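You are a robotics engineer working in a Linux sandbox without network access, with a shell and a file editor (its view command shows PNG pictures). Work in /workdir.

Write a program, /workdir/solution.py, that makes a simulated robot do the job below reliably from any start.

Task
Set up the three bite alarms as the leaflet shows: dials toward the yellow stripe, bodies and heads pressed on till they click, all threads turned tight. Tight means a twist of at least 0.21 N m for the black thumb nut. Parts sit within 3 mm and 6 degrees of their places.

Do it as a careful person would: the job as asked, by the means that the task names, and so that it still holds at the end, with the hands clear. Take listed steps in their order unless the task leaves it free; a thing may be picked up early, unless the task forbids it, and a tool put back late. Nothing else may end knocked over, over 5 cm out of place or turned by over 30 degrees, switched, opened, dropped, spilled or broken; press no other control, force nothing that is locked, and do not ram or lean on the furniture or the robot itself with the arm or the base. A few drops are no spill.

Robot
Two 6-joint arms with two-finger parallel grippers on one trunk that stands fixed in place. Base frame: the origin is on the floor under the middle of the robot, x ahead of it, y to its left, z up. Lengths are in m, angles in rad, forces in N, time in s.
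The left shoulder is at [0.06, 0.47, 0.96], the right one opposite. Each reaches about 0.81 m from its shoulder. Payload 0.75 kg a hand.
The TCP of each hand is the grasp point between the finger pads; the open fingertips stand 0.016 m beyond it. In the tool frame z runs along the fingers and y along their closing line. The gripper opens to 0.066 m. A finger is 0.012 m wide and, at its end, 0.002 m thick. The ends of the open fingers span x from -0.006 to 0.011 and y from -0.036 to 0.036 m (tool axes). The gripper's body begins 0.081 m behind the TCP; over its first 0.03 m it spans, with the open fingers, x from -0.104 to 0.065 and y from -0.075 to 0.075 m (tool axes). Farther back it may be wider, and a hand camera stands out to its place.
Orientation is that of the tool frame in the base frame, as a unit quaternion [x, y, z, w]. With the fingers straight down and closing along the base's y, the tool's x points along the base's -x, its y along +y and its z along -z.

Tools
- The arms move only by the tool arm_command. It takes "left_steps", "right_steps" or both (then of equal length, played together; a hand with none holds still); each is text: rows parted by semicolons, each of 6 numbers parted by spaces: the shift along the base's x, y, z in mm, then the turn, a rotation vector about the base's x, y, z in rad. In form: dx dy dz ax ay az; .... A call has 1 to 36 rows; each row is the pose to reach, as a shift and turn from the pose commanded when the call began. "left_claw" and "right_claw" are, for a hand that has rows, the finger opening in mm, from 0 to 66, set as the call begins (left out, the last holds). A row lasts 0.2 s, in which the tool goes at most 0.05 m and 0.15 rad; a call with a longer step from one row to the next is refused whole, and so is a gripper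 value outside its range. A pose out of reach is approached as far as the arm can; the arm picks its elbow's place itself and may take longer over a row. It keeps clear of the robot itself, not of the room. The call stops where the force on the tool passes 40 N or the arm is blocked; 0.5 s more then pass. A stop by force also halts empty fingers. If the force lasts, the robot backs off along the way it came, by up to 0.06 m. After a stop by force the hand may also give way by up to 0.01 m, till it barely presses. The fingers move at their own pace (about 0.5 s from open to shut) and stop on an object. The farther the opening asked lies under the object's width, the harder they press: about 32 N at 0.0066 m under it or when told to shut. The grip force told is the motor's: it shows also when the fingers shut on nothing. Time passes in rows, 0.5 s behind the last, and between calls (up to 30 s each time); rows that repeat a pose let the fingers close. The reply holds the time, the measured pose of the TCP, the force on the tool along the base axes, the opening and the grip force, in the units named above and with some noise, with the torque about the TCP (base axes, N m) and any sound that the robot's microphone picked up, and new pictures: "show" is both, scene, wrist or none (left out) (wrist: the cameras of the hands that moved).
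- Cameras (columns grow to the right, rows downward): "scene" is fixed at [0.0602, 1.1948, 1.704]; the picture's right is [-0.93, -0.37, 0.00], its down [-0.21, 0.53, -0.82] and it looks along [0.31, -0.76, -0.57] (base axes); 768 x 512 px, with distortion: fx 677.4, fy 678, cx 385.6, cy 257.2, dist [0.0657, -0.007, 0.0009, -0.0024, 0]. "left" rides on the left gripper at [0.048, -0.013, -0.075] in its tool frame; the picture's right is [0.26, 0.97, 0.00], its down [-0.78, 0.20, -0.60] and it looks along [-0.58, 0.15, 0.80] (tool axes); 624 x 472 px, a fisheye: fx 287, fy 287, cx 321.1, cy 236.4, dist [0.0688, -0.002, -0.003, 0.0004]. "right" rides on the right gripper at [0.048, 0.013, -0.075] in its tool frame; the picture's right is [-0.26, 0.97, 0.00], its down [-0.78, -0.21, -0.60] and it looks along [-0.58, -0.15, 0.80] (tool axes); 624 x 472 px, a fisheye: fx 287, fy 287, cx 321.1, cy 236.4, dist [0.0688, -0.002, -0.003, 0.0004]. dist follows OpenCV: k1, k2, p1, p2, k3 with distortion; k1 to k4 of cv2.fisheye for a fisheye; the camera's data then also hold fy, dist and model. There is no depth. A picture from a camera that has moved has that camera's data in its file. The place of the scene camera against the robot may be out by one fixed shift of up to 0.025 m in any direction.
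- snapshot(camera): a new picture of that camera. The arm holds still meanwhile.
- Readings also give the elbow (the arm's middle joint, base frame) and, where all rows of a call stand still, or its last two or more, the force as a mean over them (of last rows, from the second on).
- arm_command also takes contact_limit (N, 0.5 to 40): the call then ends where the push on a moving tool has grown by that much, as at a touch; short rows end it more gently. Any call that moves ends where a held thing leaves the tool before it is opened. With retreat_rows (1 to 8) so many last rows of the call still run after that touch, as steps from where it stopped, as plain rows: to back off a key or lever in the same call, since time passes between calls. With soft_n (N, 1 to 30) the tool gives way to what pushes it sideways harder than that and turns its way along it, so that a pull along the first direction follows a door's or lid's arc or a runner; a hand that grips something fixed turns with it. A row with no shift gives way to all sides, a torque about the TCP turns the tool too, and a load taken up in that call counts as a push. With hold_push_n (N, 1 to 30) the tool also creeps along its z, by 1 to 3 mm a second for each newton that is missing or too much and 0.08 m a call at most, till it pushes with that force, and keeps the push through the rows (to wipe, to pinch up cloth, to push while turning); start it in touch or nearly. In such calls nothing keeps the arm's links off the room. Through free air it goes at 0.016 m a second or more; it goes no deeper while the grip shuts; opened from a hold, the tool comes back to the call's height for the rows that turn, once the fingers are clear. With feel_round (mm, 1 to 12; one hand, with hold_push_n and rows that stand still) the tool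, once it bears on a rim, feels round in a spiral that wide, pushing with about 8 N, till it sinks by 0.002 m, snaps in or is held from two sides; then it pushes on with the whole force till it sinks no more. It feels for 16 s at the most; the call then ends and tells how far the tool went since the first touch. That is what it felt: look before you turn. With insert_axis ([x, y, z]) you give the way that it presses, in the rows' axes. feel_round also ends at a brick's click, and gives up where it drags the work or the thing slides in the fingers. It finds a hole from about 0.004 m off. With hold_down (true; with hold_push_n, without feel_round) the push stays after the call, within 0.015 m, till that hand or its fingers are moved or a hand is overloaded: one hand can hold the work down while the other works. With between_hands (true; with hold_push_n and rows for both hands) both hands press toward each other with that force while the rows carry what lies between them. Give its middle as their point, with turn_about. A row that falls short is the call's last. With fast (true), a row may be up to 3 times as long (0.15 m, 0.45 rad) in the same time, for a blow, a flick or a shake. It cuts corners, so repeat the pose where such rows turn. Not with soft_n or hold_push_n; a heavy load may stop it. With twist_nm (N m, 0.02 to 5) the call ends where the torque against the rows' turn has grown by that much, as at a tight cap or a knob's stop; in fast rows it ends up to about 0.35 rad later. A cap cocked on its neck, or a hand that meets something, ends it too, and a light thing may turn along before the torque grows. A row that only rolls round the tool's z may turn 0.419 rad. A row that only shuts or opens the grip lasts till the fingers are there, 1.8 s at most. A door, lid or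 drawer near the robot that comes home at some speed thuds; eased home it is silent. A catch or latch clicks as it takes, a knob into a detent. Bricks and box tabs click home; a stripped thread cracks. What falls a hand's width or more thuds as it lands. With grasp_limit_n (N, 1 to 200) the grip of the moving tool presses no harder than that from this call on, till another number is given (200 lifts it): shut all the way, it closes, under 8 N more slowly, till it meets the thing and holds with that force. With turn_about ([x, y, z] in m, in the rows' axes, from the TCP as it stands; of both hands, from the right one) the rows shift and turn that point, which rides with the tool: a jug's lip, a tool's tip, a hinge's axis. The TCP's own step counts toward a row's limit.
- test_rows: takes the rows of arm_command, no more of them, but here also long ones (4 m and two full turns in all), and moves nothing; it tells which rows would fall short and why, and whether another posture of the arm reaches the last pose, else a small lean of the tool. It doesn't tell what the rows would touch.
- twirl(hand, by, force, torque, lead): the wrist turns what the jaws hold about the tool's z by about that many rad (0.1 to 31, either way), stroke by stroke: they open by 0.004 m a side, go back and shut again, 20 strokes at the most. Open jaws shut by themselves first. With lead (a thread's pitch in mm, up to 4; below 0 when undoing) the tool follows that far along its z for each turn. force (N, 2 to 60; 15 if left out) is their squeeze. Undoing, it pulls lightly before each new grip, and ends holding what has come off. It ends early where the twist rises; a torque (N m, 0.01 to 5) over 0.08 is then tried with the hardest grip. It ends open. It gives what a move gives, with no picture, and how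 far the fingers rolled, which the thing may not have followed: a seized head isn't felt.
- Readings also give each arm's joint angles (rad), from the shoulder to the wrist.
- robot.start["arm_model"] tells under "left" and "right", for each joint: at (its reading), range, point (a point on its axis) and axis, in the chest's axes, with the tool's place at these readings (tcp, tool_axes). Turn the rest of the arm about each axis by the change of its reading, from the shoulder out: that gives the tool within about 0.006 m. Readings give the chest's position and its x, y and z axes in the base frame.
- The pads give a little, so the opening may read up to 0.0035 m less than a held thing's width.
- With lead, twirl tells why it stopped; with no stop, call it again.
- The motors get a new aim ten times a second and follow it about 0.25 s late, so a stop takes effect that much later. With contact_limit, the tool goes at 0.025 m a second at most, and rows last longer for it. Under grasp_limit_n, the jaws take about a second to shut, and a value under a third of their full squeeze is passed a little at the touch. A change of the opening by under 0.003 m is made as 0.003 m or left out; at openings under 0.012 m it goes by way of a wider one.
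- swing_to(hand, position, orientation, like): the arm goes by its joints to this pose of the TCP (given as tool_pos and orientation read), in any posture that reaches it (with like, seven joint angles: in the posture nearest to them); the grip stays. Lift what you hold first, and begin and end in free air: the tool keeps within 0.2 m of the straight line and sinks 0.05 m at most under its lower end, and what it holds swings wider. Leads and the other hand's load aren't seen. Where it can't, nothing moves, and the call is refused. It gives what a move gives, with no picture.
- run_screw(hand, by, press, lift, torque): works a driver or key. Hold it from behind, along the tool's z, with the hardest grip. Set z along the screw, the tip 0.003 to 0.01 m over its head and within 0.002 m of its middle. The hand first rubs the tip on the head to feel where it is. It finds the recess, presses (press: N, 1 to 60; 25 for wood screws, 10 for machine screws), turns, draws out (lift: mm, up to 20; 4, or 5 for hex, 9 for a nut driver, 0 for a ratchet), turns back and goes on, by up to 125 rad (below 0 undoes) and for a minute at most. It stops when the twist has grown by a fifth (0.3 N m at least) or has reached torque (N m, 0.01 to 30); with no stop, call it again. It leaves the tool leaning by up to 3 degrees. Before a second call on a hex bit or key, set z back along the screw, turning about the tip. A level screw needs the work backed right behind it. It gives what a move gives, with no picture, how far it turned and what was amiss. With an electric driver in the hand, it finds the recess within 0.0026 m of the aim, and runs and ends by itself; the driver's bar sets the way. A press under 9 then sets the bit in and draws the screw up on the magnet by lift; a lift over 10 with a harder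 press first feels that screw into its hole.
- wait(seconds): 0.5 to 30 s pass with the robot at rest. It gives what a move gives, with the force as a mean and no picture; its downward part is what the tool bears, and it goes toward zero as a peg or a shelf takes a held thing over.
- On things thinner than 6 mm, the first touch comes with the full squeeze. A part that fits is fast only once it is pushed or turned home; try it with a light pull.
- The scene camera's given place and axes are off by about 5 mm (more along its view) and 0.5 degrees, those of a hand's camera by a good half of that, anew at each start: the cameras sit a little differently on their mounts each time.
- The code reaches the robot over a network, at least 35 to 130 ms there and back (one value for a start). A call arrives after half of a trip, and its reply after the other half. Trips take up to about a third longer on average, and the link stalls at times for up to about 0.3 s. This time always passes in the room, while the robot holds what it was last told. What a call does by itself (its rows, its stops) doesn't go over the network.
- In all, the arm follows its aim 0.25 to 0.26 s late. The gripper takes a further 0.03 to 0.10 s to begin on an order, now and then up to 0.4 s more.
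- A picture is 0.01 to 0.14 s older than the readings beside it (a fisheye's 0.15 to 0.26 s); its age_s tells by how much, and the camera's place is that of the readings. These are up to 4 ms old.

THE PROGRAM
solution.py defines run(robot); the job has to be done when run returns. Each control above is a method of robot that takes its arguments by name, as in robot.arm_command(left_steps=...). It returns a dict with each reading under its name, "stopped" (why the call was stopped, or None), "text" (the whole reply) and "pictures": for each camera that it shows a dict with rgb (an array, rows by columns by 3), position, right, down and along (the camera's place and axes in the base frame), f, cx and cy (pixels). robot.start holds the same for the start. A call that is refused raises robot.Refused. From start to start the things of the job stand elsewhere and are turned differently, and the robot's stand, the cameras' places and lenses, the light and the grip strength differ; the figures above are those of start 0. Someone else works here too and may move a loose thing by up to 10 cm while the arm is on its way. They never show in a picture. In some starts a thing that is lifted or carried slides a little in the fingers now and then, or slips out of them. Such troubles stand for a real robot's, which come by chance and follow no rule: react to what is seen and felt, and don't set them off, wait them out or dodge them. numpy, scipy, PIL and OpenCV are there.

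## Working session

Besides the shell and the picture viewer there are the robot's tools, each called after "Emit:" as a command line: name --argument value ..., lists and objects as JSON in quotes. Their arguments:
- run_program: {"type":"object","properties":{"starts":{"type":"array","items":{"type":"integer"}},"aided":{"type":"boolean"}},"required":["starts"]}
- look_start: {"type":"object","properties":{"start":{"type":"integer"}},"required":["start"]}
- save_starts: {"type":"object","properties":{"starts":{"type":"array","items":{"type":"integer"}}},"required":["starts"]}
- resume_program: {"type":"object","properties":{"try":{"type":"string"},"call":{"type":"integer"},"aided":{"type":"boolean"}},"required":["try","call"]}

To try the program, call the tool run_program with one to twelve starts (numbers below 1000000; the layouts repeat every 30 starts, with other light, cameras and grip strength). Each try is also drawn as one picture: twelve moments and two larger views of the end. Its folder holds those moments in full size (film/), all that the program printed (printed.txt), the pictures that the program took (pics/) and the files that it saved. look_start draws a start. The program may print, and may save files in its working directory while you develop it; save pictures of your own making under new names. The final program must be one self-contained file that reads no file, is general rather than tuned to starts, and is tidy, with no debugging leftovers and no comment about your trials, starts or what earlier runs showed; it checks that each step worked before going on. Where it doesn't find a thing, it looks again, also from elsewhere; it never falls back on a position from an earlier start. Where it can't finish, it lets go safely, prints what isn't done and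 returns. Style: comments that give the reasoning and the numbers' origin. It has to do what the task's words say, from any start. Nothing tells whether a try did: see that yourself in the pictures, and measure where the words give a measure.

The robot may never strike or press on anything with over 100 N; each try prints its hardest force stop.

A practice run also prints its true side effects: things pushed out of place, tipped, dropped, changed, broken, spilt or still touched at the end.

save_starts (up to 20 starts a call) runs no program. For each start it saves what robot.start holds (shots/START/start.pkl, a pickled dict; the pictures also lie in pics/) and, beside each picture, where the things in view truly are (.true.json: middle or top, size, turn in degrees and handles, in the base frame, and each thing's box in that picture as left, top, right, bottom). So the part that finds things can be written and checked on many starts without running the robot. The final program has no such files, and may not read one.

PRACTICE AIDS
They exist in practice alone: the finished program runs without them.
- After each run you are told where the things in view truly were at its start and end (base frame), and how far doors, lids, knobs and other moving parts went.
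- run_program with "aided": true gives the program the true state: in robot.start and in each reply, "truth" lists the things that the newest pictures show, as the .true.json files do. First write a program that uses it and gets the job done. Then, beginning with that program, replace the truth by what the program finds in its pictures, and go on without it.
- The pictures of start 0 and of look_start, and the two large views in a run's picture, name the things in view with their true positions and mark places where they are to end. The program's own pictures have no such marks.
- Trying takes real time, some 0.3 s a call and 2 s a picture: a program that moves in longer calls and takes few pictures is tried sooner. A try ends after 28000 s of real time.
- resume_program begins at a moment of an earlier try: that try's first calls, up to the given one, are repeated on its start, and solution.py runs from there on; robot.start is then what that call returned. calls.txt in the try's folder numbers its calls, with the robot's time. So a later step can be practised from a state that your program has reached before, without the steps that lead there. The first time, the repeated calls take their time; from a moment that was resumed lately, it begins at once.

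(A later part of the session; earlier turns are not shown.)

Emit:
run_program --starts '[100,101,102,103,104,105,106,107,108,109]'

```text
start 100: the program ran to its end; ended at 1621 s after 473 calls; force stops 0; side effects: none; picture: runs/031_start100/film.png
truly, at the start (base frame, m): square post middle [0.61, -0.218, 0.81], turned -90.0 degrees; square post middle [0.61, -0.282, 0.81], turned -90.0 degrees; buzz bar middle [0.484, 0.056, 0.754], turned -81.0 degrees; alarm battery middle [0.399, -0.319, 0.764], turned -66.0 degrees; alarm battery middle [0.417, -0.266, 0.764], turned -107.0 degrees; alarm battery middle [0.595, -0.385, 0.764], turned -107.0 degrees; black thumb nut middle [0.341, -0.117, 0.748], turned -101.0 degrees; black thumb nut middle [0.357, -0.267, 0.748], turned -106.0 degrees; red alarm body middle [0.36, 0.318, 0.773], turned -58.0 degrees; red alarm head middle [0.651, 0.47, 0.77], turned -86.0 degrees; green alarm body middle [0.442, 0.433, 0.773], turned -125.0 degrees; green alarm head middle [0.637, 0.276, 0.77], turned -88.0 degrees; blue alarm body middle [0.373, 0.167, 0.773], turned -124.0 degrees; blue alarm head middle [0.443, 0.352, 0.77], turned -57.0 degrees
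truly, at the end (base frame, m): square post middle [0.59, -0.02, 0.812], turned 178.0 degrees; square post middle [0.59, 0.12, 0.812], turned -1.0 degrees; buzz bar middle [0.59, 0.051, 0.862], turned -90.0 degrees; black thumb nut middle [0.59, 0.12, 0.87], turned -39.0 degrees; black thumb nut middle [0.59, -0.02, 0.87], turned -39.0 degrees; red alarm body middle [0.591, 0.191, 0.895], turned -91.0 degrees; red alarm head middle [0.591, 0.191, 0.954], turned -91.0 degrees; green alarm body middle [0.59, 0.051, 0.895], turned -91.0 degrees; green alarm head middle [0.59, 0.051, 0.954], turned -91.0 degrees; blue alarm body middle [0.589, -0.089, 0.895], turned -90.0 degrees; blue alarm head middle [0.589, -0.089, 0.954], turned -90.0 degrees
making way: the green head is not where it was

start 101: the program ran to its end; ended at 2192 s after 626 calls; force stops 0; side effects: none; picture: runs/031_start101/film.png
truly, at the start (base frame, m): square post middle [0.61, -0.218, 0.81], turned -90.0 degrees; square post middle [0.61, -0.282, 0.81], turned -90.0 degrees; buzz bar middle [0.495, 0.043, 0.754], turned -90.0 degrees; alarm battery middle [0.483, -0.331, 0.764], turned -74.0 degrees; alarm battery middle [0.591, -0.42, 0.764], turned -62.0 degrees; alarm battery middle [0.73, -0.352, 0.764], turned -119.0 degrees; black thumb nut middle [0.396, -0.156, 0.748], turned -67.0 degrees; black thumb nut middle [0.599, -0.145, 0.748], turned -84.0 degrees; red alarm body middle [0.468, 0.371, 0.773], turned -68.0 degrees; red alarm head middle [0.523, 0.474, 0.77], turned -100.0 degrees; green alarm body middle [0.343, 0.364, 0.773], turned -65.0 degrees; green alarm head middle [0.603, 0.24, 0.77], turned -76.0 degrees; blue alarm body middle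 [0.409, 0.229, 0.773], turned -72.0 degrees; blue alarm head middle [0.634, 0.305, 0.77], turned -103.0 degrees
truly, at the end (base frame, m): square post middle [0.59, -0.02, 0.812], turned 179.0 degrees; square post middle [0.59, 0.12, 0.812], turned -1.0 degrees; buzz bar middle [0.591, 0.05, 0.862], turned -90.0 degrees; alarm battery middle [0.591, -0.09, 0.926], turned -90.0 degrees; black thumb nut middle [0.59, 0.12, 0.87], turned -102.0 degrees; black thumb nut middle [0.59, -0.02, 0.87], turned -60.0 degrees; red alarm body middle [0.591, 0.19, 0.895], turned -90.0 degrees; red alarm head middle [0.591, 0.19, 0.954], turned -92.0 degrees; green alarm body middle [0.591, 0.05, 0.895], turned -90.0 degrees; green alarm head middle [0.591, 0.05, 0.954], turned -90.0 degrees; blue alarm body middle [0.591, -0.09, 0.895], turned -90.0 degrees; blue alarm head middle [0.591, -0.09, 0.954], turned -90.0 degrees
red battery: the battery slipped out of the fingers
red head: the red head does not go in
red head: the red head does not go in

start 102: the program ran to its end; ended at 1986 s after 578 calls; force stops 15, the hardest at 40 N; side effects: none; picture: runs/031_start102/film.png
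truly, at the start (base frame, m): square post middle [0.61, -0.218, 0.81], turned -90.0 degrees; square post middle [0.61, -0.282, 0.81], turned -90.0 degrees; buzz bar middle [0.498, 0.026, 0.754], turned -75.0 degrees; alarm battery middle [0.54, -0.316, 0.764], turned -75.0 degrees; alarm battery middle [0.49, -0.367, 0.764], turned -122.0 degrees; alarm battery middle [0.605, -0.348, 0.764], turned -65.0 degrees; black thumb nut middle [0.401, -0.157, 0.748], turned -59.0 degrees; black thumb nut middle [0.526, -0.189, 0.748], turned -71.0 degrees; red alarm body middle [0.373, 0.274, 0.773], turned -98.0 degrees; red alarm head middle [0.497, 0.382, 0.77], turned -82.0 degrees; green alarm body middle [0.409, 0.386, 0.773], turned -56.0 degrees; green alarm head middle [0.613, 0.321, 0.77], turned -87.0 degrees; blue alarm body middle [0.593, 0.213, 0.773], turned -81.0 degrees; blue alarm head middle [0.483, 0.304, 0.77], turned -123.0 degrees
truly, at the end (base frame, m): square post middle [0.59, -0.02, 0.812], turned 178.0 degrees; square post middle [0.59, 0.12, 0.812], turned -1.0 degrees; buzz bar middle [0.591, 0.05, 0.862], turned -90.0 degrees; black thumb nut middle [0.59, 0.12, 0.87], turned -5.0 degrees; black thumb nut middle [0.59, -0.02, 0.87], turned -69.0 degrees; red alarm body middle [0.591, 0.19, 0.895], turned -90.0 degrees; red alarm head middle [0.592, 0.19, 0.954], turned -90.0 degrees; green alarm body middle [0.591, 0.05, 0.895], turned -91.0 degrees; green alarm head middle [0.591, 0.05, 0.954], turned -91.0 degrees; blue alarm body middle [0.59, -0.09, 0.895], turned -90.0 degrees; blue alarm head middle [0.59, -0.09, 0.954], turned -90.0 degrees
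green head: the green head is not where it was

start 103: the program ran to its end; ended at 1914 s after 596 calls; force stops 1, the hardest at 40 N; side effects: none; picture: runs/031_start103/film.png
truly, at the start (base frame, m): square post middle [0.61, -0.168, 0.81], turned -90.0 degrees; square post middle [0.61, -0.232, 0.81], turned -90.0 degrees; buzz bar middle [0.499, 0.095, 0.754], turned -99.0 degrees; alarm battery middle [0.423, -0.352, 0.764], turned -92.0 degrees; alarm battery middle [0.548, -0.263, 0.764], turned -73.0 degrees; alarm battery middle [0.481, -0.345, 0.764], turned -114.0 degrees; black thumb nut middle [0.419, -0.094, 0.748], turned -77.0 degrees; black thumb nut middle [0.413, -0.216, 0.748], turned -108.0 degrees; red alarm body middle [0.388, 0.327, 0.773], turned -100.0 degrees; red alarm head middle [0.475, 0.415, 0.77], turned -127.0 degrees; green alarm body middle [0.389, 0.426, 0.773], turned -97.0 degrees; green alarm head middle [0.525, 0.317, 0.77], turned -117.0 degrees; blue alarm body middle [0.425, 0.264, 0.773], turned -86.0 degrees; blue alarm head middle [0.538, 0.431, 0.77], turned -89.0 degrees
truly, at the end (base frame, m): square post middle [0.59, 0.03, 0.812], turned -92.0 degrees; square post middle [0.59, 0.17, 0.812], turned -2.0 degrees; buzz bar middle [0.59, 0.101, 0.862], turned -90.0 degrees; black thumb nut middle [0.59, 0.17, 0.87], turned 165.0 degrees; black thumb nut middle [0.59, 0.03, 0.87], turned -14.0 degrees; red alarm body middle [0.59, 0.241, 0.895], turned -90.0 degrees; red alarm head middle [0.59, 0.241, 0.954], turned -90.0 degrees; green alarm body middle [0.59, 0.101, 0.895], turned -91.0 degrees; green alarm head middle [0.59, 0.101, 0.954], turned -91.0 degrees; blue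 alarm body middle [0.59, -0.039, 0.895], turned -89.0 degrees; blue alarm head middle [0.59, -0.039, 0.954], turned -90.0 degrees

start 104: the program ran to its end; ended at 1670 s after 478 calls; force stops 0; side effects: none; picture: runs/031_start104/film.png
truly, at the start (base frame, m): square post middle [0.61, -0.218, 0.81], turned -90.0 degrees; square post middle [0.61, -0.282, 0.81], turned -90.0 degrees; buzz bar middle [0.448, 0.078, 0.754], turned -68.0 degrees; alarm battery middle [0.529, -0.237, 0.764], turned -77.0 degrees; alarm battery middle [0.538, -0.375, 0.764], turned -127.0 degrees; alarm battery middle [0.483, -0.372, 0.764], turned -92.0 degrees; black thumb nut middle [0.435, -0.176, 0.748], turned -100.0 degrees; black thumb nut middle [0.459, -0.244, 0.748], turned -120.0 degrees; red alarm body middle [0.379, 0.369, 0.773], turned -121.0 degrees; red alarm head middle [0.518, 0.366, 0.77], turned -97.0 degrees; green alarm body middle [0.482, 0.43, 0.773], turned -89.0 degrees; green alarm head middle [0.595, 0.306, 0.77], turned -101.0 degrees; blue alarm body middle [0.331, 0.164, 0.773], turned -95.0 degrees; blue alarm head middle [0.574, 0.372, 0.77], turned -76.0 degrees
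truly, at the end (base frame, m): square post middle [0.59, -0.02, 0.812], turned 179.0 degrees; square post middle [0.59, 0.12, 0.812], turned -3.0 degrees; buzz bar middle [0.589, 0.05, 0.862], turned -90.0 degrees; black thumb nut middle [0.59, 0.12, 0.87], turned -140.0 degrees; black thumb nut middle [0.59, -0.02, 0.87], turned -22.0 degrees; red alarm body middle [0.589, 0.19, 0.895], turned -90.0 degrees; red alarm head middle [0.588, 0.19, 0.954], turned -89.0 degrees; green alarm body middle [0.589, 0.05, 0.895], turned -90.0 degrees; green alarm head middle [0.589, 0.05, 0.954], turned -91.0 degrees; blue alarm body middle [0.59, -0.09, 0.895], turned -90.0 degrees; blue alarm head middle [0.59, -0.09, 0.954], turned -90.0 degrees

start 105: the program ran to its end; ended at 1750 s after 552 calls; force stops 1, the hardest at 40 N; side effects: none; picture: runs/031_start105/film.png
truly, at the start (base frame, m): square post middle [0.61, -0.168, 0.81], turned -90.0 degrees; square post middle [0.61, -0.232, 0.81], turned -90.0 degrees; buzz bar middle [0.464, 0.109, 0.754], turned -91.0 degrees; alarm battery middle [0.378, -0.24, 0.764], turned -87.0 degrees; alarm battery middle [0.554, -0.214, 0.764], turned -96.0 degrees; alarm battery middle [0.594, -0.341, 0.764], turned -84.0 degrees; black thumb nut middle [0.472, -0.164, 0.748], turned -80.0 degrees; black thumb nut middle [0.359, -0.131, 0.748], turned -102.0 degrees; red alarm body middle [0.403, 0.373, 0.773], turned -100.0 degrees; red alarm head middle [0.483, 0.435, 0.77], turned -117.0 degrees; green alarm body middle [0.516, 0.568, 0.773], turned -96.0 degrees; green alarm head middle [0.624, 0.279, 0.77], turned -82.0 degrees; blue alarm body middle [0.336, 0.238, 0.773], turned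 -68.0 degrees; blue alarm head middle [0.496, 0.338, 0.77], turned -54.0 degrees
truly, at the end (base frame, m): square post middle [0.59, 0.03, 0.812], turned -2.0 degrees; square post middle [0.59, 0.17, 0.812], turned -1.0 degrees; buzz bar middle [0.591, 0.1, 0.862], turned -90.0 degrees; black thumb nut middle [0.59, 0.03, 0.87], turned -47.0 degrees; black thumb nut middle [0.59, 0.17, 0.87], turned 147.0 degrees; red alarm body middle [0.591, 0.24, 0.895], turned -90.0 degrees; red alarm head middle [0.591, 0.24, 0.954], turned -89.0 degrees; green alarm body middle [0.591, 0.1, 0.895], turned -90.0 degrees; green alarm head middle [0.591, 0.1, 0.954], turned -91.0 degrees; blue alarm body middle [0.59, -0.04, 0.895], turned -90.0 degrees; blue alarm head middle [0.59, -0.04, 0.954], turned -90.0 degrees
blue body: the blue body is not where it was

start 106: the program ran to its end; ended at 1904 s after 539 calls; force stops 0; side effects: none; picture: runs/031_start106/film.png
truly, at the start (base frame, m): square post middle [0.61, -0.218, 0.81], turned -90.0 degrees; square post middle [0.61, -0.282, 0.81], turned -90.0 degrees; buzz bar middle [0.435, 0.03, 0.754], turned -80.0 degrees; alarm battery middle [0.394, -0.237, 0.764], turned -94.0 degrees; alarm battery middle [0.714, -0.32, 0.764], turned -52.0 degrees; black thumb nut middle [0.46, -0.187, 0.748], turned -102.0 degrees; black thumb nut middle [0.456, -0.322, 0.748], turned -71.0 degrees; red alarm body middle [0.369, 0.325, 0.773], turned -71.0 degrees; red alarm head middle [0.574, 0.485, 0.77], turned -93.0 degrees; green alarm body middle [0.494, 0.504, 0.773], turned -74.0 degrees; green alarm head middle [0.539, 0.287, 0.77], turned -74.0 degrees; blue alarm body middle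 [0.475, 0.252, 0.773], turned -66.0 degrees; blue alarm head middle [0.523, 0.401, 0.77], turned -105.0 degrees
truly, at the end (base frame, m): square post middle [0.59, -0.02, 0.812], turned 178.0 degrees; square post middle [0.59, 0.12, 0.812], turned -1.0 degrees; buzz bar middle [0.59, 0.05, 0.862], turned -90.0 degrees; alarm battery middle [0.591, -0.09, 0.926], turned -90.0 degrees; black thumb nut middle [0.59, 0.12, 0.87], turned -135.0 degrees; black thumb nut middle [0.59, -0.02, 0.87], turned -134.0 degrees; red alarm body middle [0.589, 0.19, 0.895], turned -90.0 degrees; red alarm head middle [0.589, 0.19, 0.954], turned -90.0 degrees; green alarm body middle [0.59, 0.05, 0.895], turned -90.0 degrees; green alarm head middle [0.59, 0.05, 0.954], turned -90.0 degrees; blue alarm body middle [0.591, -0.09, 0.895], turned -90.0 degrees; blue alarm head middle [0.591, -0.09, 0.954], turned -90.0 degrees
right post: the post does not go home
blue battery: the battery slipped out of the fingers

start 107: the program ran to its end; ended at 1774 s after 513 calls; force stops 0; side effects: none; picture: runs/031_start107/film.png
truly, at the start (base frame, m): square post middle [0.61, -0.218, 0.81], turned -90.0 degrees; square post middle [0.61, -0.282, 0.81], turned -90.0 degrees; buzz bar middle [0.418, 0.013, 0.754], turned -96.0 degrees; alarm battery middle [0.493, -0.389, 0.764], turned -71.0 degrees; alarm battery middle [0.542, -0.312, 0.764], turned -111.0 degrees; alarm battery middle [0.702, -0.25, 0.764], turned -104.0 degrees; black thumb nut middle [0.515, -0.089, 0.748], turned -127.0 degrees; black thumb nut middle [0.413, -0.265, 0.748], turned -57.0 degrees; red alarm body middle [0.492, 0.381, 0.773], turned -118.0 degrees; red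 alarm head middle [0.611, 0.485, 0.77], turned -52.0 degrees; green alarm body middle [0.353, 0.342, 0.773], turned -117.0 degrees; green alarm head middle [0.499, 0.282, 0.77], turned -76.0 degrees; blue alarm body middle [0.588, 0.232, 0.773], turned -85.0 degrees; blue alarm head middle [0.561, 0.355, 0.77], turned -96.0 degrees
truly, at the end (base frame, m): square post middle [0.59, -0.02, 0.812], turned 179.0 degrees; square post middle [0.59, 0.12, 0.812], turned -1.0 degrees; buzz bar middle [0.589, 0.05, 0.862], turned -90.0 degrees; black thumb nut middle [0.59, -0.02, 0.87], turned -105.0 degrees; black thumb nut middle [0.59, 0.12, 0.87], turned -139.0 degrees; red alarm body middle [0.591, 0.19, 0.895], turned -90.0 degrees; red alarm head middle [0.591, 0.19, 0.954], turned -90.0 degrees; green alarm body middle [0.589, 0.05, 0.895], turned -91.0 degrees; green alarm head middle [0.589, 0.05, 0.954], turned -92.0 degrees; blue alarm body middle [0.588, -0.09, 0.895], turned -90.0 degrees; blue alarm head middle [0.588, -0.09, 0.954], turned -89.0 degrees
blue head: the blue head does not click

start 108: the program ran to its end; ended at 1628 s after 477 calls; force stops 1, the hardest at 40 N; side effects: none; picture: runs/031_start108/film.png
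truly, at the start (base frame, m): square post middle [0.61, -0.218, 0.81], turned -90.0 degrees; square post middle [0.61, -0.282, 0.81], turned -90.0 degrees; buzz bar middle [0.447, 0.027, 0.754], turned -106.0 degrees; alarm battery middle [0.428, -0.307, 0.764], turned -82.0 degrees; alarm battery middle [0.523, -0.419, 0.764], turned -113.0 degrees; alarm battery middle [0.568, -0.343, 0.764], turned -115.0 degrees; black thumb nut middle [0.536, -0.195, 0.748], turned -63.0 degrees; black thumb nut middle [0.402, -0.259, 0.748], turned -99.0 degrees; red alarm body middle [0.351, 0.354, 0.773], turned -86.0 degrees; red alarm head middle [0.636, 0.369, 0.77], turned -102.0 degrees; green alarm body middle [0.453, 0.433, 0.773], turned -107.0 degrees; green alarm head middle [0.475, 0.281, 0.77], turned -78.0 degrees; blue alarm body middle [0.343, 0.171, 0.773], turned -101.0 degrees; blue alarm head middle [0.55, 0.32, 0.77], turned -124.0 degrees
truly, at the end (base frame, m): square post middle [0.59, -0.02, 0.812], turned 177.0 degrees; square post middle [0.59, 0.12, 0.812], turned -1.0 degrees; buzz bar middle [0.59, 0.051, 0.862], turned -90.0 degrees; alarm battery middle [0.589, -0.089, 0.926], turned -90.0 degrees; black thumb nut middle [0.59, -0.02, 0.87], turned -40.0 degrees; black thumb nut middle [0.59, 0.12, 0.87], turned -26.0 degrees; red alarm body middle [0.591, 0.191, 0.895], turned -90.0 degrees; red alarm head middle [0.591, 0.191, 0.954], turned -90.0 degrees; green alarm body middle [0.59, 0.051, 0.895], turned -91.0 degrees; green alarm head middle [0.59, 0.051, 0.954], turned -90.0 degrees; blue alarm body middle [0.589, -0.089, 0.895], turned -90.0 degrees; blue alarm head middle [0.589, -0.089, 0.954], turned -90.0 degrees
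blue body: the blue body is not where it was

start 109: the program ran to its end; ended at 1685 s after 477 calls; force stops 0; side effects: none; picture: runs/031_start109/film.png
truly, at the start (base frame, m): square post middle [0.61, -0.218, 0.81], turned -90.0 degrees; square post middle [0.61, -0.282, 0.81], turned -90.0 degrees; buzz bar middle [0.432, 0.074, 0.754], turned -92.0 degrees; alarm battery middle [0.437, -0.366, 0.764], turned -108.0 degrees; alarm battery middle [0.565, -0.37, 0.764], turned -70.0 degrees; alarm battery middle [0.571, -0.31, 0.764], turned -94.0 degrees; black thumb nut middle [0.41, -0.135, 0.748], turned -102.0 degrees; black thumb nut middle [0.403, -0.264, 0.748], turned -81.0 degrees; red alarm body middle [0.357, 0.341, 0.773], turned -74.0 degrees; red alarm head middle [0.45, 0.346, 0.77], turned -63.0 degrees; green alarm body middle [0.497, 0.449, 0.773], turned -84.0 degrees; green alarm head middle [0.507, 0.289, 0.77], turned -89.0 degrees; blue alarm body middle [0.34, 0.25, 0.773], turned -93.0 degrees; blue alarm head middle [0.569, 0.345, 0.77], turned -109.0 degrees
truly, at the end (base frame, m): square post middle [0.59, -0.02, 0.812], turned 178.0 degrees; square post middle [0.59, 0.12, 0.812], turned -2.0 degrees; buzz bar middle [0.59, 0.05, 0.862], turned -90.0 degrees; black thumb nut middle [0.59, 0.12, 0.87], turned -69.0 degrees; black thumb nut middle [0.59, -0.02, 0.87], turned -3.0 degrees; red alarm body middle [0.59, 0.19, 0.895], turned -90.0 degrees; red alarm head middle [0.59, 0.19, 0.954], turned -90.0 degrees; green alarm body middle [0.59, 0.05, 0.895], turned -90.0 degrees; green alarm head middle [0.59, 0.05, 0.954], turned -91.0 degrees; blue alarm body middle [0.59, -0.09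, 0.895], turned -90.0 degrees; blue alarm head middle [0.59, -0.09, 0.954], turned -90.0 degrees
blue body: the blue body is not where it was
```

```bash
cd /workdir; cat /tmp/last.py; ls runs/031_start102; for s in 102 107 101; do echo == $s; cat runs/031_start$s/printed.txt | head -20; done; head -5 runs/031_start102/calls.txt; grep -n -i -c "stop" runs/031_start102/calls.txt
```

```text
import sys,glob
from PIL import Image,ImageDraw
runs=sorted(glob.glob('runs/%s_start*'%sys.argv[1]));W,H=500,302
S=Image.new('RGB',(W*4,H*((len(runs)+3)//4)))
for i,r in enumerate(runs):
    f=sorted(glob.glob(r+'/pics/*t.png'),key=lambda f:int(f.split('/')[-1].split('_')[0]))[-1]
    im=Image.open(f).convert('RGB').rotate(180).crop((60,170,560,472));ImageDraw.Draw(im).text((4,4),r[5:]+' '+f.split('/')[-1]);S.paste(im,(W*(i%4),H*(i//4)))
S.save('/tmp/a.png')
calls.txt
film
film.png
pics
printed.txt
solution.py
== 102
green head: the green head is not where it was
== 107
blue head: the blue head does not click
== 101
red battery: the battery slipped out of the fingers
red head: the red head does not go in
red head: the red head does not go in
1 2.3 s swing_to
2 4.2 s swing_to
3 9.5 s arm_command
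4 19.4 s arm_command
5 28.2 s arm_command
0
```

```bash
cd /workdir; python /tmp/last.py 031 && echo ok
```

```text
ok
```

View /tmp/a.png

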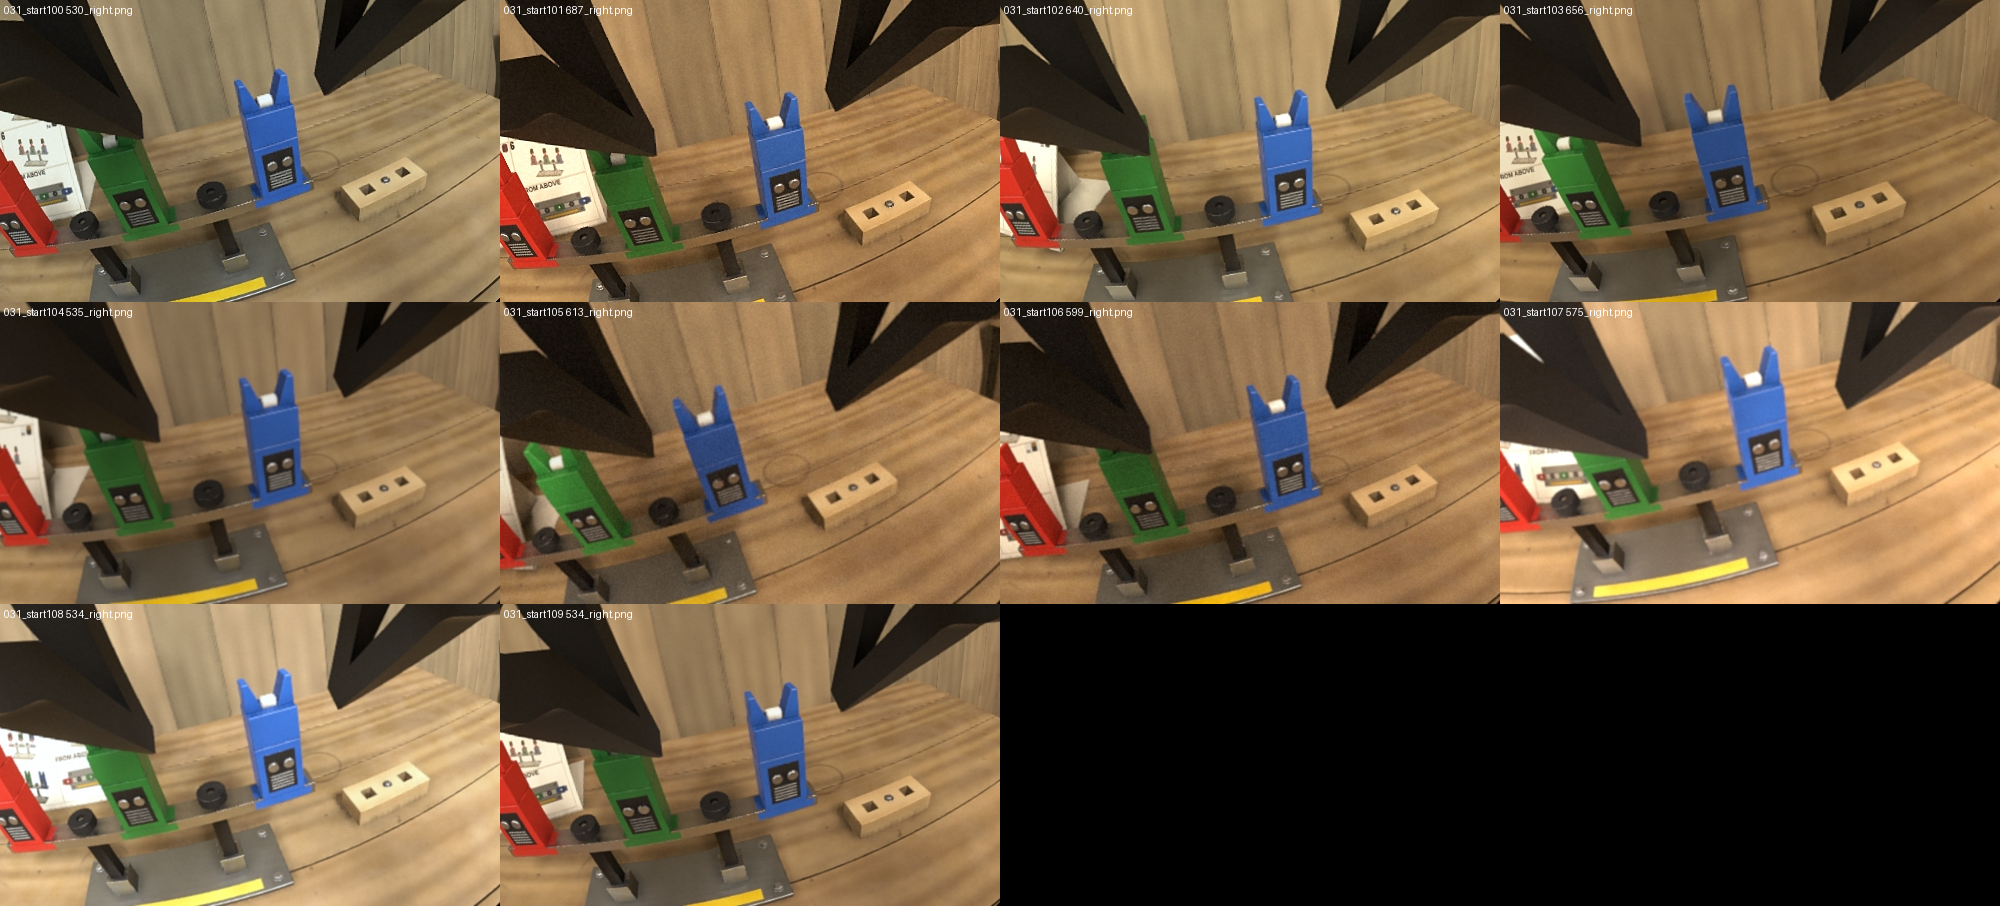

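View /workdir/runs/031_start102/film.png

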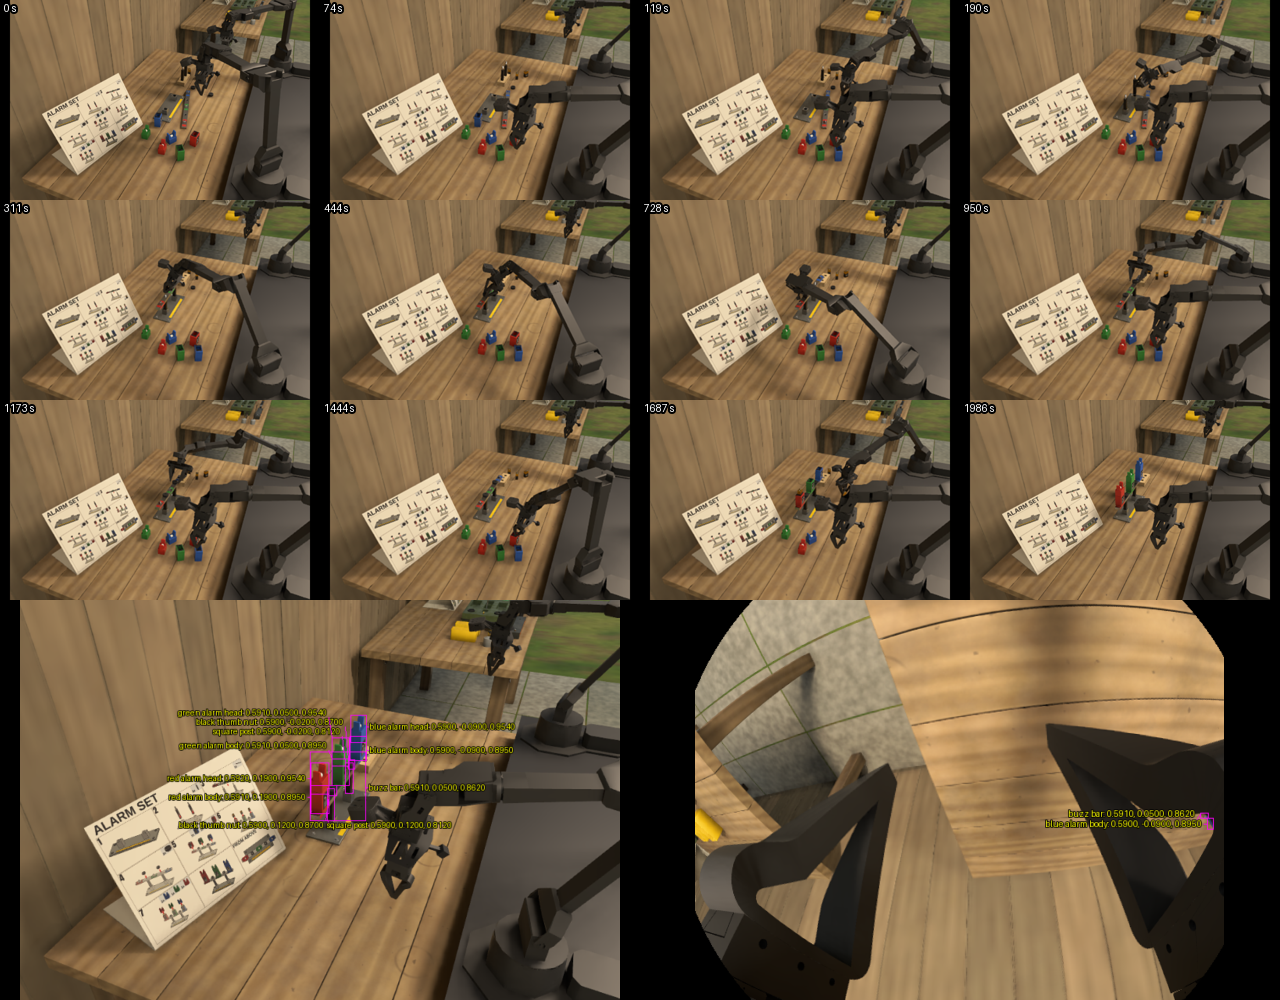

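```bash
cd /workdir; ls src; wc -l src/*; cat runs/031_start102/calls.txt | awk '{printf "%s:%s:%s ", $1,$2,$4}' | fold -w 4000 | head -5; ls runs/031_start102/pics | wc -l; ls runs/031_start102/pics | head
```

```text
a_base.py
b_shape.py
c_things.py
d_vision.py
e_linkage.py
f_arm.py
g_room.py
h_looking.py
i_planning.py
j_skills.py
k_mounting.py
z_job.py
    98 src/a_base.py
   131 src/b_shape.py
   157 src/c_things.py
   229 src/d_vision.py
    56 src/e_linkage.py
   204 src/f_arm.py
   436 src/g_room.py
   110 src/h_looking.py
   246 src/i_planning.py
   200 src/j_skills.py
   204 src/k_mounting.py
   168 src/z_job.py
  2239 total
1:2.3:swing_to 2:4.2:swing_to 3:9.5:arm_command 4:19.4:arm_command 5:28.2:arm_command 6:31.9:arm_command 7:34.5:arm_command 8:38.4:arm_command 9:43.7:arm_command 10:55.4:arm_command 11:58.7:arm_command 12:62.0:arm_command 13:64.4:arm_command 14:73.5:arm_command 15:78.2:arm_command 16:80.3:arm_command 17:82.5:arm_command 18:84.1:arm_command 19:89.6:arm_command 20:91.6:arm_command 21:92.9:arm_command 22:95.9:arm_command 23:103.9:arm_command 24:108.2:arm_command 25:110.4:arm_command 26:112.4:arm_command 27:114.2:arm_command 28:118.7:arm_command 29:120.7:arm_command 30:123.1:arm_command 31:126.0:arm_command 32:134.3:arm_command 33:140.0:arm_command 34:142.2:arm_command 35:144.3:arm_command 36:146.1:arm_command 37:151.4:arm_command 38:156.7:arm_command 39:158.2:arm_command 40:159.9:arm_command 41:161.3:arm_command 42:164.1:arm_command 43:170.1:arm_command 44:174.4:arm_command 45:176.4:arm_command 46:178.1:arm_command 47:180.1:arm_command 48:182.1:arm_command 49:189.6:arm_command 50:195.0:arm_command 51:196.8:arm_command 52:198.5:arm_command 53:199.8:arm_command 54:202.7:arm_command 55:209.7:arm_command 56:216.0:arm_command 57:218.0:arm_command 58:219.7:arm_command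 59:221.8:arm_command 60:223.7:arm_command 61:225.9:arm_command 62:226.7:swing_to 63:226.9:snapshot 64:230.2:arm_command 65:232.3:arm_command 66:238.1:arm_command 67:239.8:arm_command 68:241.4:arm_command 69:242.9:arm_command 70:245.5:arm_command 71:261.3:arm_command 72:265.7:arm_command 73:268.0:arm_command 74:270.0:arm_command 75:271.9:arm_command 76:274.2:arm_command 77:276.4:arm_command 78:277.6:arm_command 79:280.4:arm_command 80:292.5:arm_command 81:298.5:arm_command 82:300.8:arm_command 83:302.8:arm_command 84:304.6:arm_command 85:310.9:arm_command 86:316.2:arm_command 87:317.4:arm_command 88:320.3:arm_command 89:323.5:arm_command 90:326.0:arm_command 91:327.4:arm_command 92:334.7:arm_command 93:336.0:arm_command 94:343.3:arm_command 95:344.5:arm_command 96:355.8:arm_command 97:357.1:arm_command 98:364.1:arm_command 99:365.4:arm_command 100:375.9:arm_command 101:377.1:arm_command 102:384.4:arm_command 103:385.9:arm_command 104:396.4:arm_command 105:397.7:arm_command 106:404.7:arm_command 107:406.0:arm_command 108:418.1:arm_command 109:419.3:arm_command 110:426.6:arm_command 111:427.9:arm_command 112:435.2:arm_command 113:436.4:arm_command 114:443.7:arm_command 115:445.3:arm_command 116:456.6:arm_command 117:457.8:arm_command 118:465.2:arm_command 119:467.0:arm_command 120:479.1:arm_command 121:480.4:arm_command 122:487.6:arm_command 123:488.9:arm_command 124:498.6:arm_command 125:499.8:arm_command 126:507.1:arm_command 127:508.6:arm_command 128:519.9:arm_command 129:521.1:arm_command 130:528.4:arm_command 131:529.7:arm_command 132:541.4:arm_command 133:542.6:arm_command 134:549.7:arm_command 135:551.0:arm_command 136:559.8:arm_command 137:561.1:arm_command 138:568.4:arm_command 139:569.8:arm_command 140:580.7:arm_command 141:582.0:arm_command 142:589.0:arm_command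 143:590.8:arm_command 144:602.9:arm_command 145:604.1:arm_command 146:611.4:arm_command 147:612.9:arm_command 148:624.2:arm_command 149:625.4:arm_command 150:632.7:arm_command 151:634.2:arm_command 152:642.2:arm_command 153:643.5:arm_command 154:650.8:arm_command 155:652.2:arm_command 156:659.9:arm_command 157:661.1:arm_command 158:668.4:arm_command 159:669.9:arm_command 160:680.4:arm_command 161:681.6:arm_command 162:688.9:arm_command 163:690.9:arm_command 164:698.1:arm_command 165:699.4:arm_command 166:706.5:arm_command 167:707.9:arm_command 168:712.1:arm_command 169:713.4:arm_command 170:716.9:arm_command 171:718.3:arm_command 172:728.4:arm_command 173:729.6:arm_command 174:736.9:arm_command 175:738.4:arm_command 176:741.6:arm_command 177:742.9:arm_command 178:746.1:arm_command 179:748.1:arm_command 180:758.2:arm_command 181:759.5:arm_command 182:766.8:arm_command 183:769.0:arm_command 184:776.1:arm_command 185:781.2:arm_command 186:783.2:arm_command 187:784.8:arm_command 188:786.8:arm_command 189:788.7
:arm_command 190:795.1:arm_command 191:800.7:arm_command 192:801.9:arm_command 193:805.0:arm_command 194:807.7:arm_command 195:809.9:arm_command 196:811.9:arm_command 197:817.5:arm_command 198:818.8:arm_command 199:824.2:arm_command 200:825.5:arm_command 201:831.6:arm_command 202:832.8:arm_command 203:838.3:arm_command 204:839.6:arm_command 205:845.3:arm_command 206:846.5:arm_command 207:852.0:arm_command 208:853.3:arm_command 209:858.9:arm_command 210:860.2:arm_command 211:865.7:arm_command 212:867.1:arm_command 213:873.1:arm_command 214:874.4:arm_command 215:879.9:arm_command 216:881.1:arm_command 217:886.8:arm_command 218:888.1:arm_command 219:893.5:arm_command 220:894.8:arm_command 221:900.9:arm_command 222:902.1:arm_command 223:907.6:arm_command 224:908.9:arm_command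 225:914.5:arm_command 226:915.8:arm_command 227:921.5:arm_command 228:922.9:arm_command 229:929.0:arm_command 230:930.2:arm_command 231:935.9:arm_command 232:937.2:arm_command 233:942.8:arm_command 234:944.1:arm_command 235:949.5:arm_command 236:950.8:arm_command 237:956.9:arm_command 238:958.1:arm_command 239:963.6:arm_command 240:964.9:arm_command 241:970.6:arm_command 242:971.9:arm_command 243:977.4:arm_command 244:978.8:arm_command 245:985.3:arm_command 246:986.5:arm_command 247:992.0:arm_command 248:993.3:arm_command 249:999.3:arm_command 250:1000.6:arm_command 251:1006.1:arm_command 252:1007.3:arm_command 253:1013.0:arm_command 254:1014.3:arm_command 255:1019.8:arm_command 256:1021.0:arm_command 257:1027.9:arm_command 258:1029.1:arm_command 259:1034.6:arm_command 260:1036.0:arm_command 261:1041.7:arm_command 262:1042.9:arm_command 263:1048.4:arm_command 264:1049.7:arm_command 265:1056.1:arm_command 266:1057.4:arm_command 267:1062.9:arm_command 268:1064.2:arm_command 269:1070.2:arm_command 270:1071.5:arm_command 271:1076.9:arm_command 272:1078.4:arm_command 273:1084.1:arm_command 274:1085.3:arm_command 275:1090.8:arm_command 276:1092.2:arm_command 277:1098.7:arm_command 278:1100.0:arm_command 279:1105.4:arm_command 280:1107.4:arm_command 281:1113.0:arm_command 282:1114.3:arm_command 283:1119.8:arm_command 284:1121.1:arm_command 285:1127.2:arm_command 286:1128.5:arm_command 287:1133.9:arm_command 288:1135.9:arm_command 289:1142.3:arm_command 290:1143.6:arm_command 291:1149.1:arm_command 292:1150.5:arm_command 293:1157.0:arm_command 294:1158.3:arm_command 295:1163.8:arm_command 296:1165.2:arm_command 297:1168.6:arm_command 298:1169.9:arm_command 299:1173.0:arm_command 300:1174.4:arm_command 301:1177.0:arm_command 302:1177.9:swing_to 303:1179.2:arm_command 304:1182.0:arm_command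 305:1183.5:arm_command 306:1186.5:arm_command 307:1187.4:swing_to 308:1188.6:arm_command 309:1191.5:arm_command 310:1193.4:arm_command 311:1196.5:arm_command 312:1197.4:swing_to 313:1198.7:arm_command 314:1201.7:arm_command 315:1203.2:arm_command 316:1206.1:arm_command 317:1207.0:swing_to 318:1208.3:arm_command 319:1211.2:arm_command 320:1212.7:arm_command 321:1216.0:arm_command 322:1216.9:swing_to 323:1218.2:arm_command 324:1221.1:arm_command 325:1223.1:arm_command 326:1225.7:arm_command 327:1226.6:swing_to 328:1227.8:arm_command 329:1230.9:arm_command 330:1232.9:arm_command 331:1234.8:arm_command 332:1237.0:arm_command 333:1238.6:arm_command 334:1241.5:arm_command 335:1242.4:swing_to 336:1243.6:arm_command 337:1246.7:arm_command 338:1248.1:arm_command 339:1253.8:arm_command 340:1255.0:arm_command 341:1260.5:arm_command 342:1261.9:arm_command 343:1265.3:arm_command 344:1266.2:swing_to 345:1267.5:arm_command 346:1270.3:arm_command 347:1272.2:arm_command 348:1275.5:arm_command 349:1276.3:swing_to 350:1277.6:arm_command 351:1281.1:arm_command 352:1282.5:arm_command 353:1285.7:arm_command 354:1286.5:swing_to 355:1287.8:arm_command 356:1291.3:arm_command 357:1292.8:arm_command 358:1296.4:arm_command 359:1297.3:swing_to 360:1298.5:arm_command 361:1302.0:arm_command 362:1303.4:arm_command 363:1306.0:arm_command 364:1306.9:swing_to 365:1308.2:arm_command 366:1311.0:arm_command 367:1312.4:a
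rm_command 368:1315.1:arm_command 369:1316.0:swing_to 370:1317.2:arm_command 371:1320.3:arm_command 372:1321.7:arm_command 373:1324.3:arm_command 374:1325.2:swing_to 375:1326.5:arm_command 376:1329.3:arm_command 377:1331.3:arm_command 378:1333.3:arm_command 379:1335.5:arm_command 380:1337.0:arm_command 381:1345.0:arm_command 382:1346.3:arm_command 383:1351.8:arm_command 384:1353.7:arm_command 385:1358.0:arm_command 386:1359.2:arm_command 387:1362.3:arm_command 388:1363.7:arm_command 389:1371.4:arm_command 390:1372.6:arm_command 391:1378.1:arm_command 392:1379.5:arm_command 393:1386.0:arm_command 394:1387.3:arm_command 395:1392.7:arm_command 396:1394.2:arm_command 397:1400.2:arm_command 398:1401.5:arm_command 399:1407.0:arm_command 400:1408.4:arm_command 401:1413.1:arm_command 402:1414.3:arm_command 403:1417.4:arm_command 404:1418.8:arm_command 405:1426.1:arm_command 406:1427.4:arm_command 407:1432.8:arm_command 408:1434.9:arm_command 409:1439.9:arm_command 410:1443.6:arm_command 411:1446.0:arm_command 412:1448.1:arm_command 413:1449.9:arm_command 414:1453.8:arm_command 415:1464.6:arm_command 416:1466.3:arm_command 417:1467.7:arm_command 418:1469.2:arm_command 419:1470.5:arm_command 420:1473.7:arm_command 421:1479.2:arm_command 422:1481.2:arm_command 423:1482.8:arm_command 424:1484.9:arm_command 425:1486.7:arm_command 426:1491.4:arm_command 427:1493.5:arm_command 428:1494.8:arm_command 429:1497.7:arm_command 430:1501.3:arm_command 431:1503.7:arm_command 432:1505.8:arm_command 433:1507.5:arm_command 434:1511.2:arm_command 435:1516.7:arm_command 436:1518.4:arm_command 437:1519.9:arm_command 438:1521.3:arm_command 439:1522.6:arm_command 440:1525.5:arm_command 441:1531.6:arm_command 442:1534.0:arm_command 443:1536.0:arm_command 444:1537.9:arm_command 445:1541.2:arm_command 446:1543.4:arm_command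 447:1544.7:arm_command 448:1548.0:arm_command 449:1553.6:arm_command 450:1561.1:arm_command 451:1563.4:arm_command 452:1565.5:arm_command 453:1567.3:arm_command 454:1572.3:arm_command 455:1574.2:arm_command 456:1579.8:arm_command 457:1581.5:arm_command 458:1582.9:arm_command 459:1584.4:arm_command 460:1585.8:arm_command 461:1587.1:arm_command 462:1590.2:arm_command 463:1601.8:arm_command 464:1604.0:arm_command 465:1606.0:arm_command 466:1608.0:arm_command 467:1612.1:arm_command 468:1614.2:arm_command 469:1615.5:arm_command 470:1618.5:arm_command 471:1627.5:arm_command 472:1634.0:arm_command 473:1636.2:arm_command 474:1638.3:arm_command 475:1640.4:arm_command 476:1645.5:arm_command 477:1651.0:arm_command 478:1656.2:arm_command 479:1657.9:arm_command 480:1659.6:arm_command 481:1661.2:arm_command 482:1662.8:arm_command 483:1665.6:arm_command 484:1672.9:arm_command 485:1676.8:arm_command 486:1679.0:arm_command 487:1680.9:arm_command 488:1682.8:arm_command 489:1687.0:arm_command 490:1689.1:arm_command 491:1690.3:arm_command 492:1693.5:arm_command 493:1700.0:arm_command 494:1707.9:arm_command 495:1710.0:arm_command 496:1712.1:arm_command 497:1714.0:arm_command 498:1717.9:arm_command 499:1719.7:arm_command 500:1725.2:arm_command 501:1726.8:arm_command 502:1728.6:arm_command 503:1730.1:arm_command 504:1733.2:arm_command 505:1739.6:arm_command 506:1746.1:arm_command 507:1748.1:arm_command 508:1750.0:arm_command 509:1751.9:arm_command 510:1760.9:arm_command 511:1761.9:arm_command 512:1767.1:arm_command 513:1768.7:arm_command 514:1770.3:arm_command 515:1771.8:arm_command 516:1774.7:arm_command 517:1781.0:arm_command 518:1785.5:arm_command 519:1787.9:arm_command 520:1790.0:arm_command 521:1791.7:arm_command 522:1795.7:arm_command 523:1801.3:arm_command 524:1807.0:arm_command 525:1808.8:arm_command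 526:1810.2:arm_command 527:1811.7:arm_command 528:1813.2:arm_command 529:1814.5:arm_command 530:1817.5:arm_command 531:1826.1:arm_command 532:1834.8:arm_command 533:1840.7:arm_command 534:1847.4:arm_command 535:1849.8:arm_command 536:1852.0:arm_command 537:1853.9:arm_command 538:1861.3:arm_command 539:1863.5:arm_command 540:1864.7:arm_command 541:1867.6:arm_c
ommand 542:1875.1:arm_command 543:1877.3:arm_command 544:1879.1:arm_command 545:1881.3:arm_command 546:1883.2:arm_command 547:1887.2:arm_command 548:1889.0:arm_command 549:1894.6:arm_command 550:1896.6:arm_command 551:1898.1:arm_command 552:1899.5:arm_command 553:1900.8:arm_command 554:1903.9:arm_command 555:1915.2:arm_command 556:1917.2:arm_command 557:1919.2:arm_command 558:1921.3:arm_command 559:1925.6:arm_command 560:1927.5:arm_command 561:1929.0:arm_command 562:1932.0:arm_command 563:1938.5:arm_command 564:1945.4:arm_command 565:1947.7:arm_command 566:1949.9:arm_command 567:1951.8:arm_command 568:1955.8:arm_command 569:1961.1:arm_command 570:1966.8:arm_command 571:1968.5:arm_command 572:1970.0:arm_command 573:1971.4:arm_command 574:1972.9:arm_command 575:1974.3:arm_command 576:1977.4:arm_command 577:1979.8:arm_command 578:1985.5:arm_command 494
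000_left.json
000_left.png
000_right.json
000_right.png
000_scene.json
000_scene.png
003_left.json
003_left.png
005_left.json
005_left.png
```

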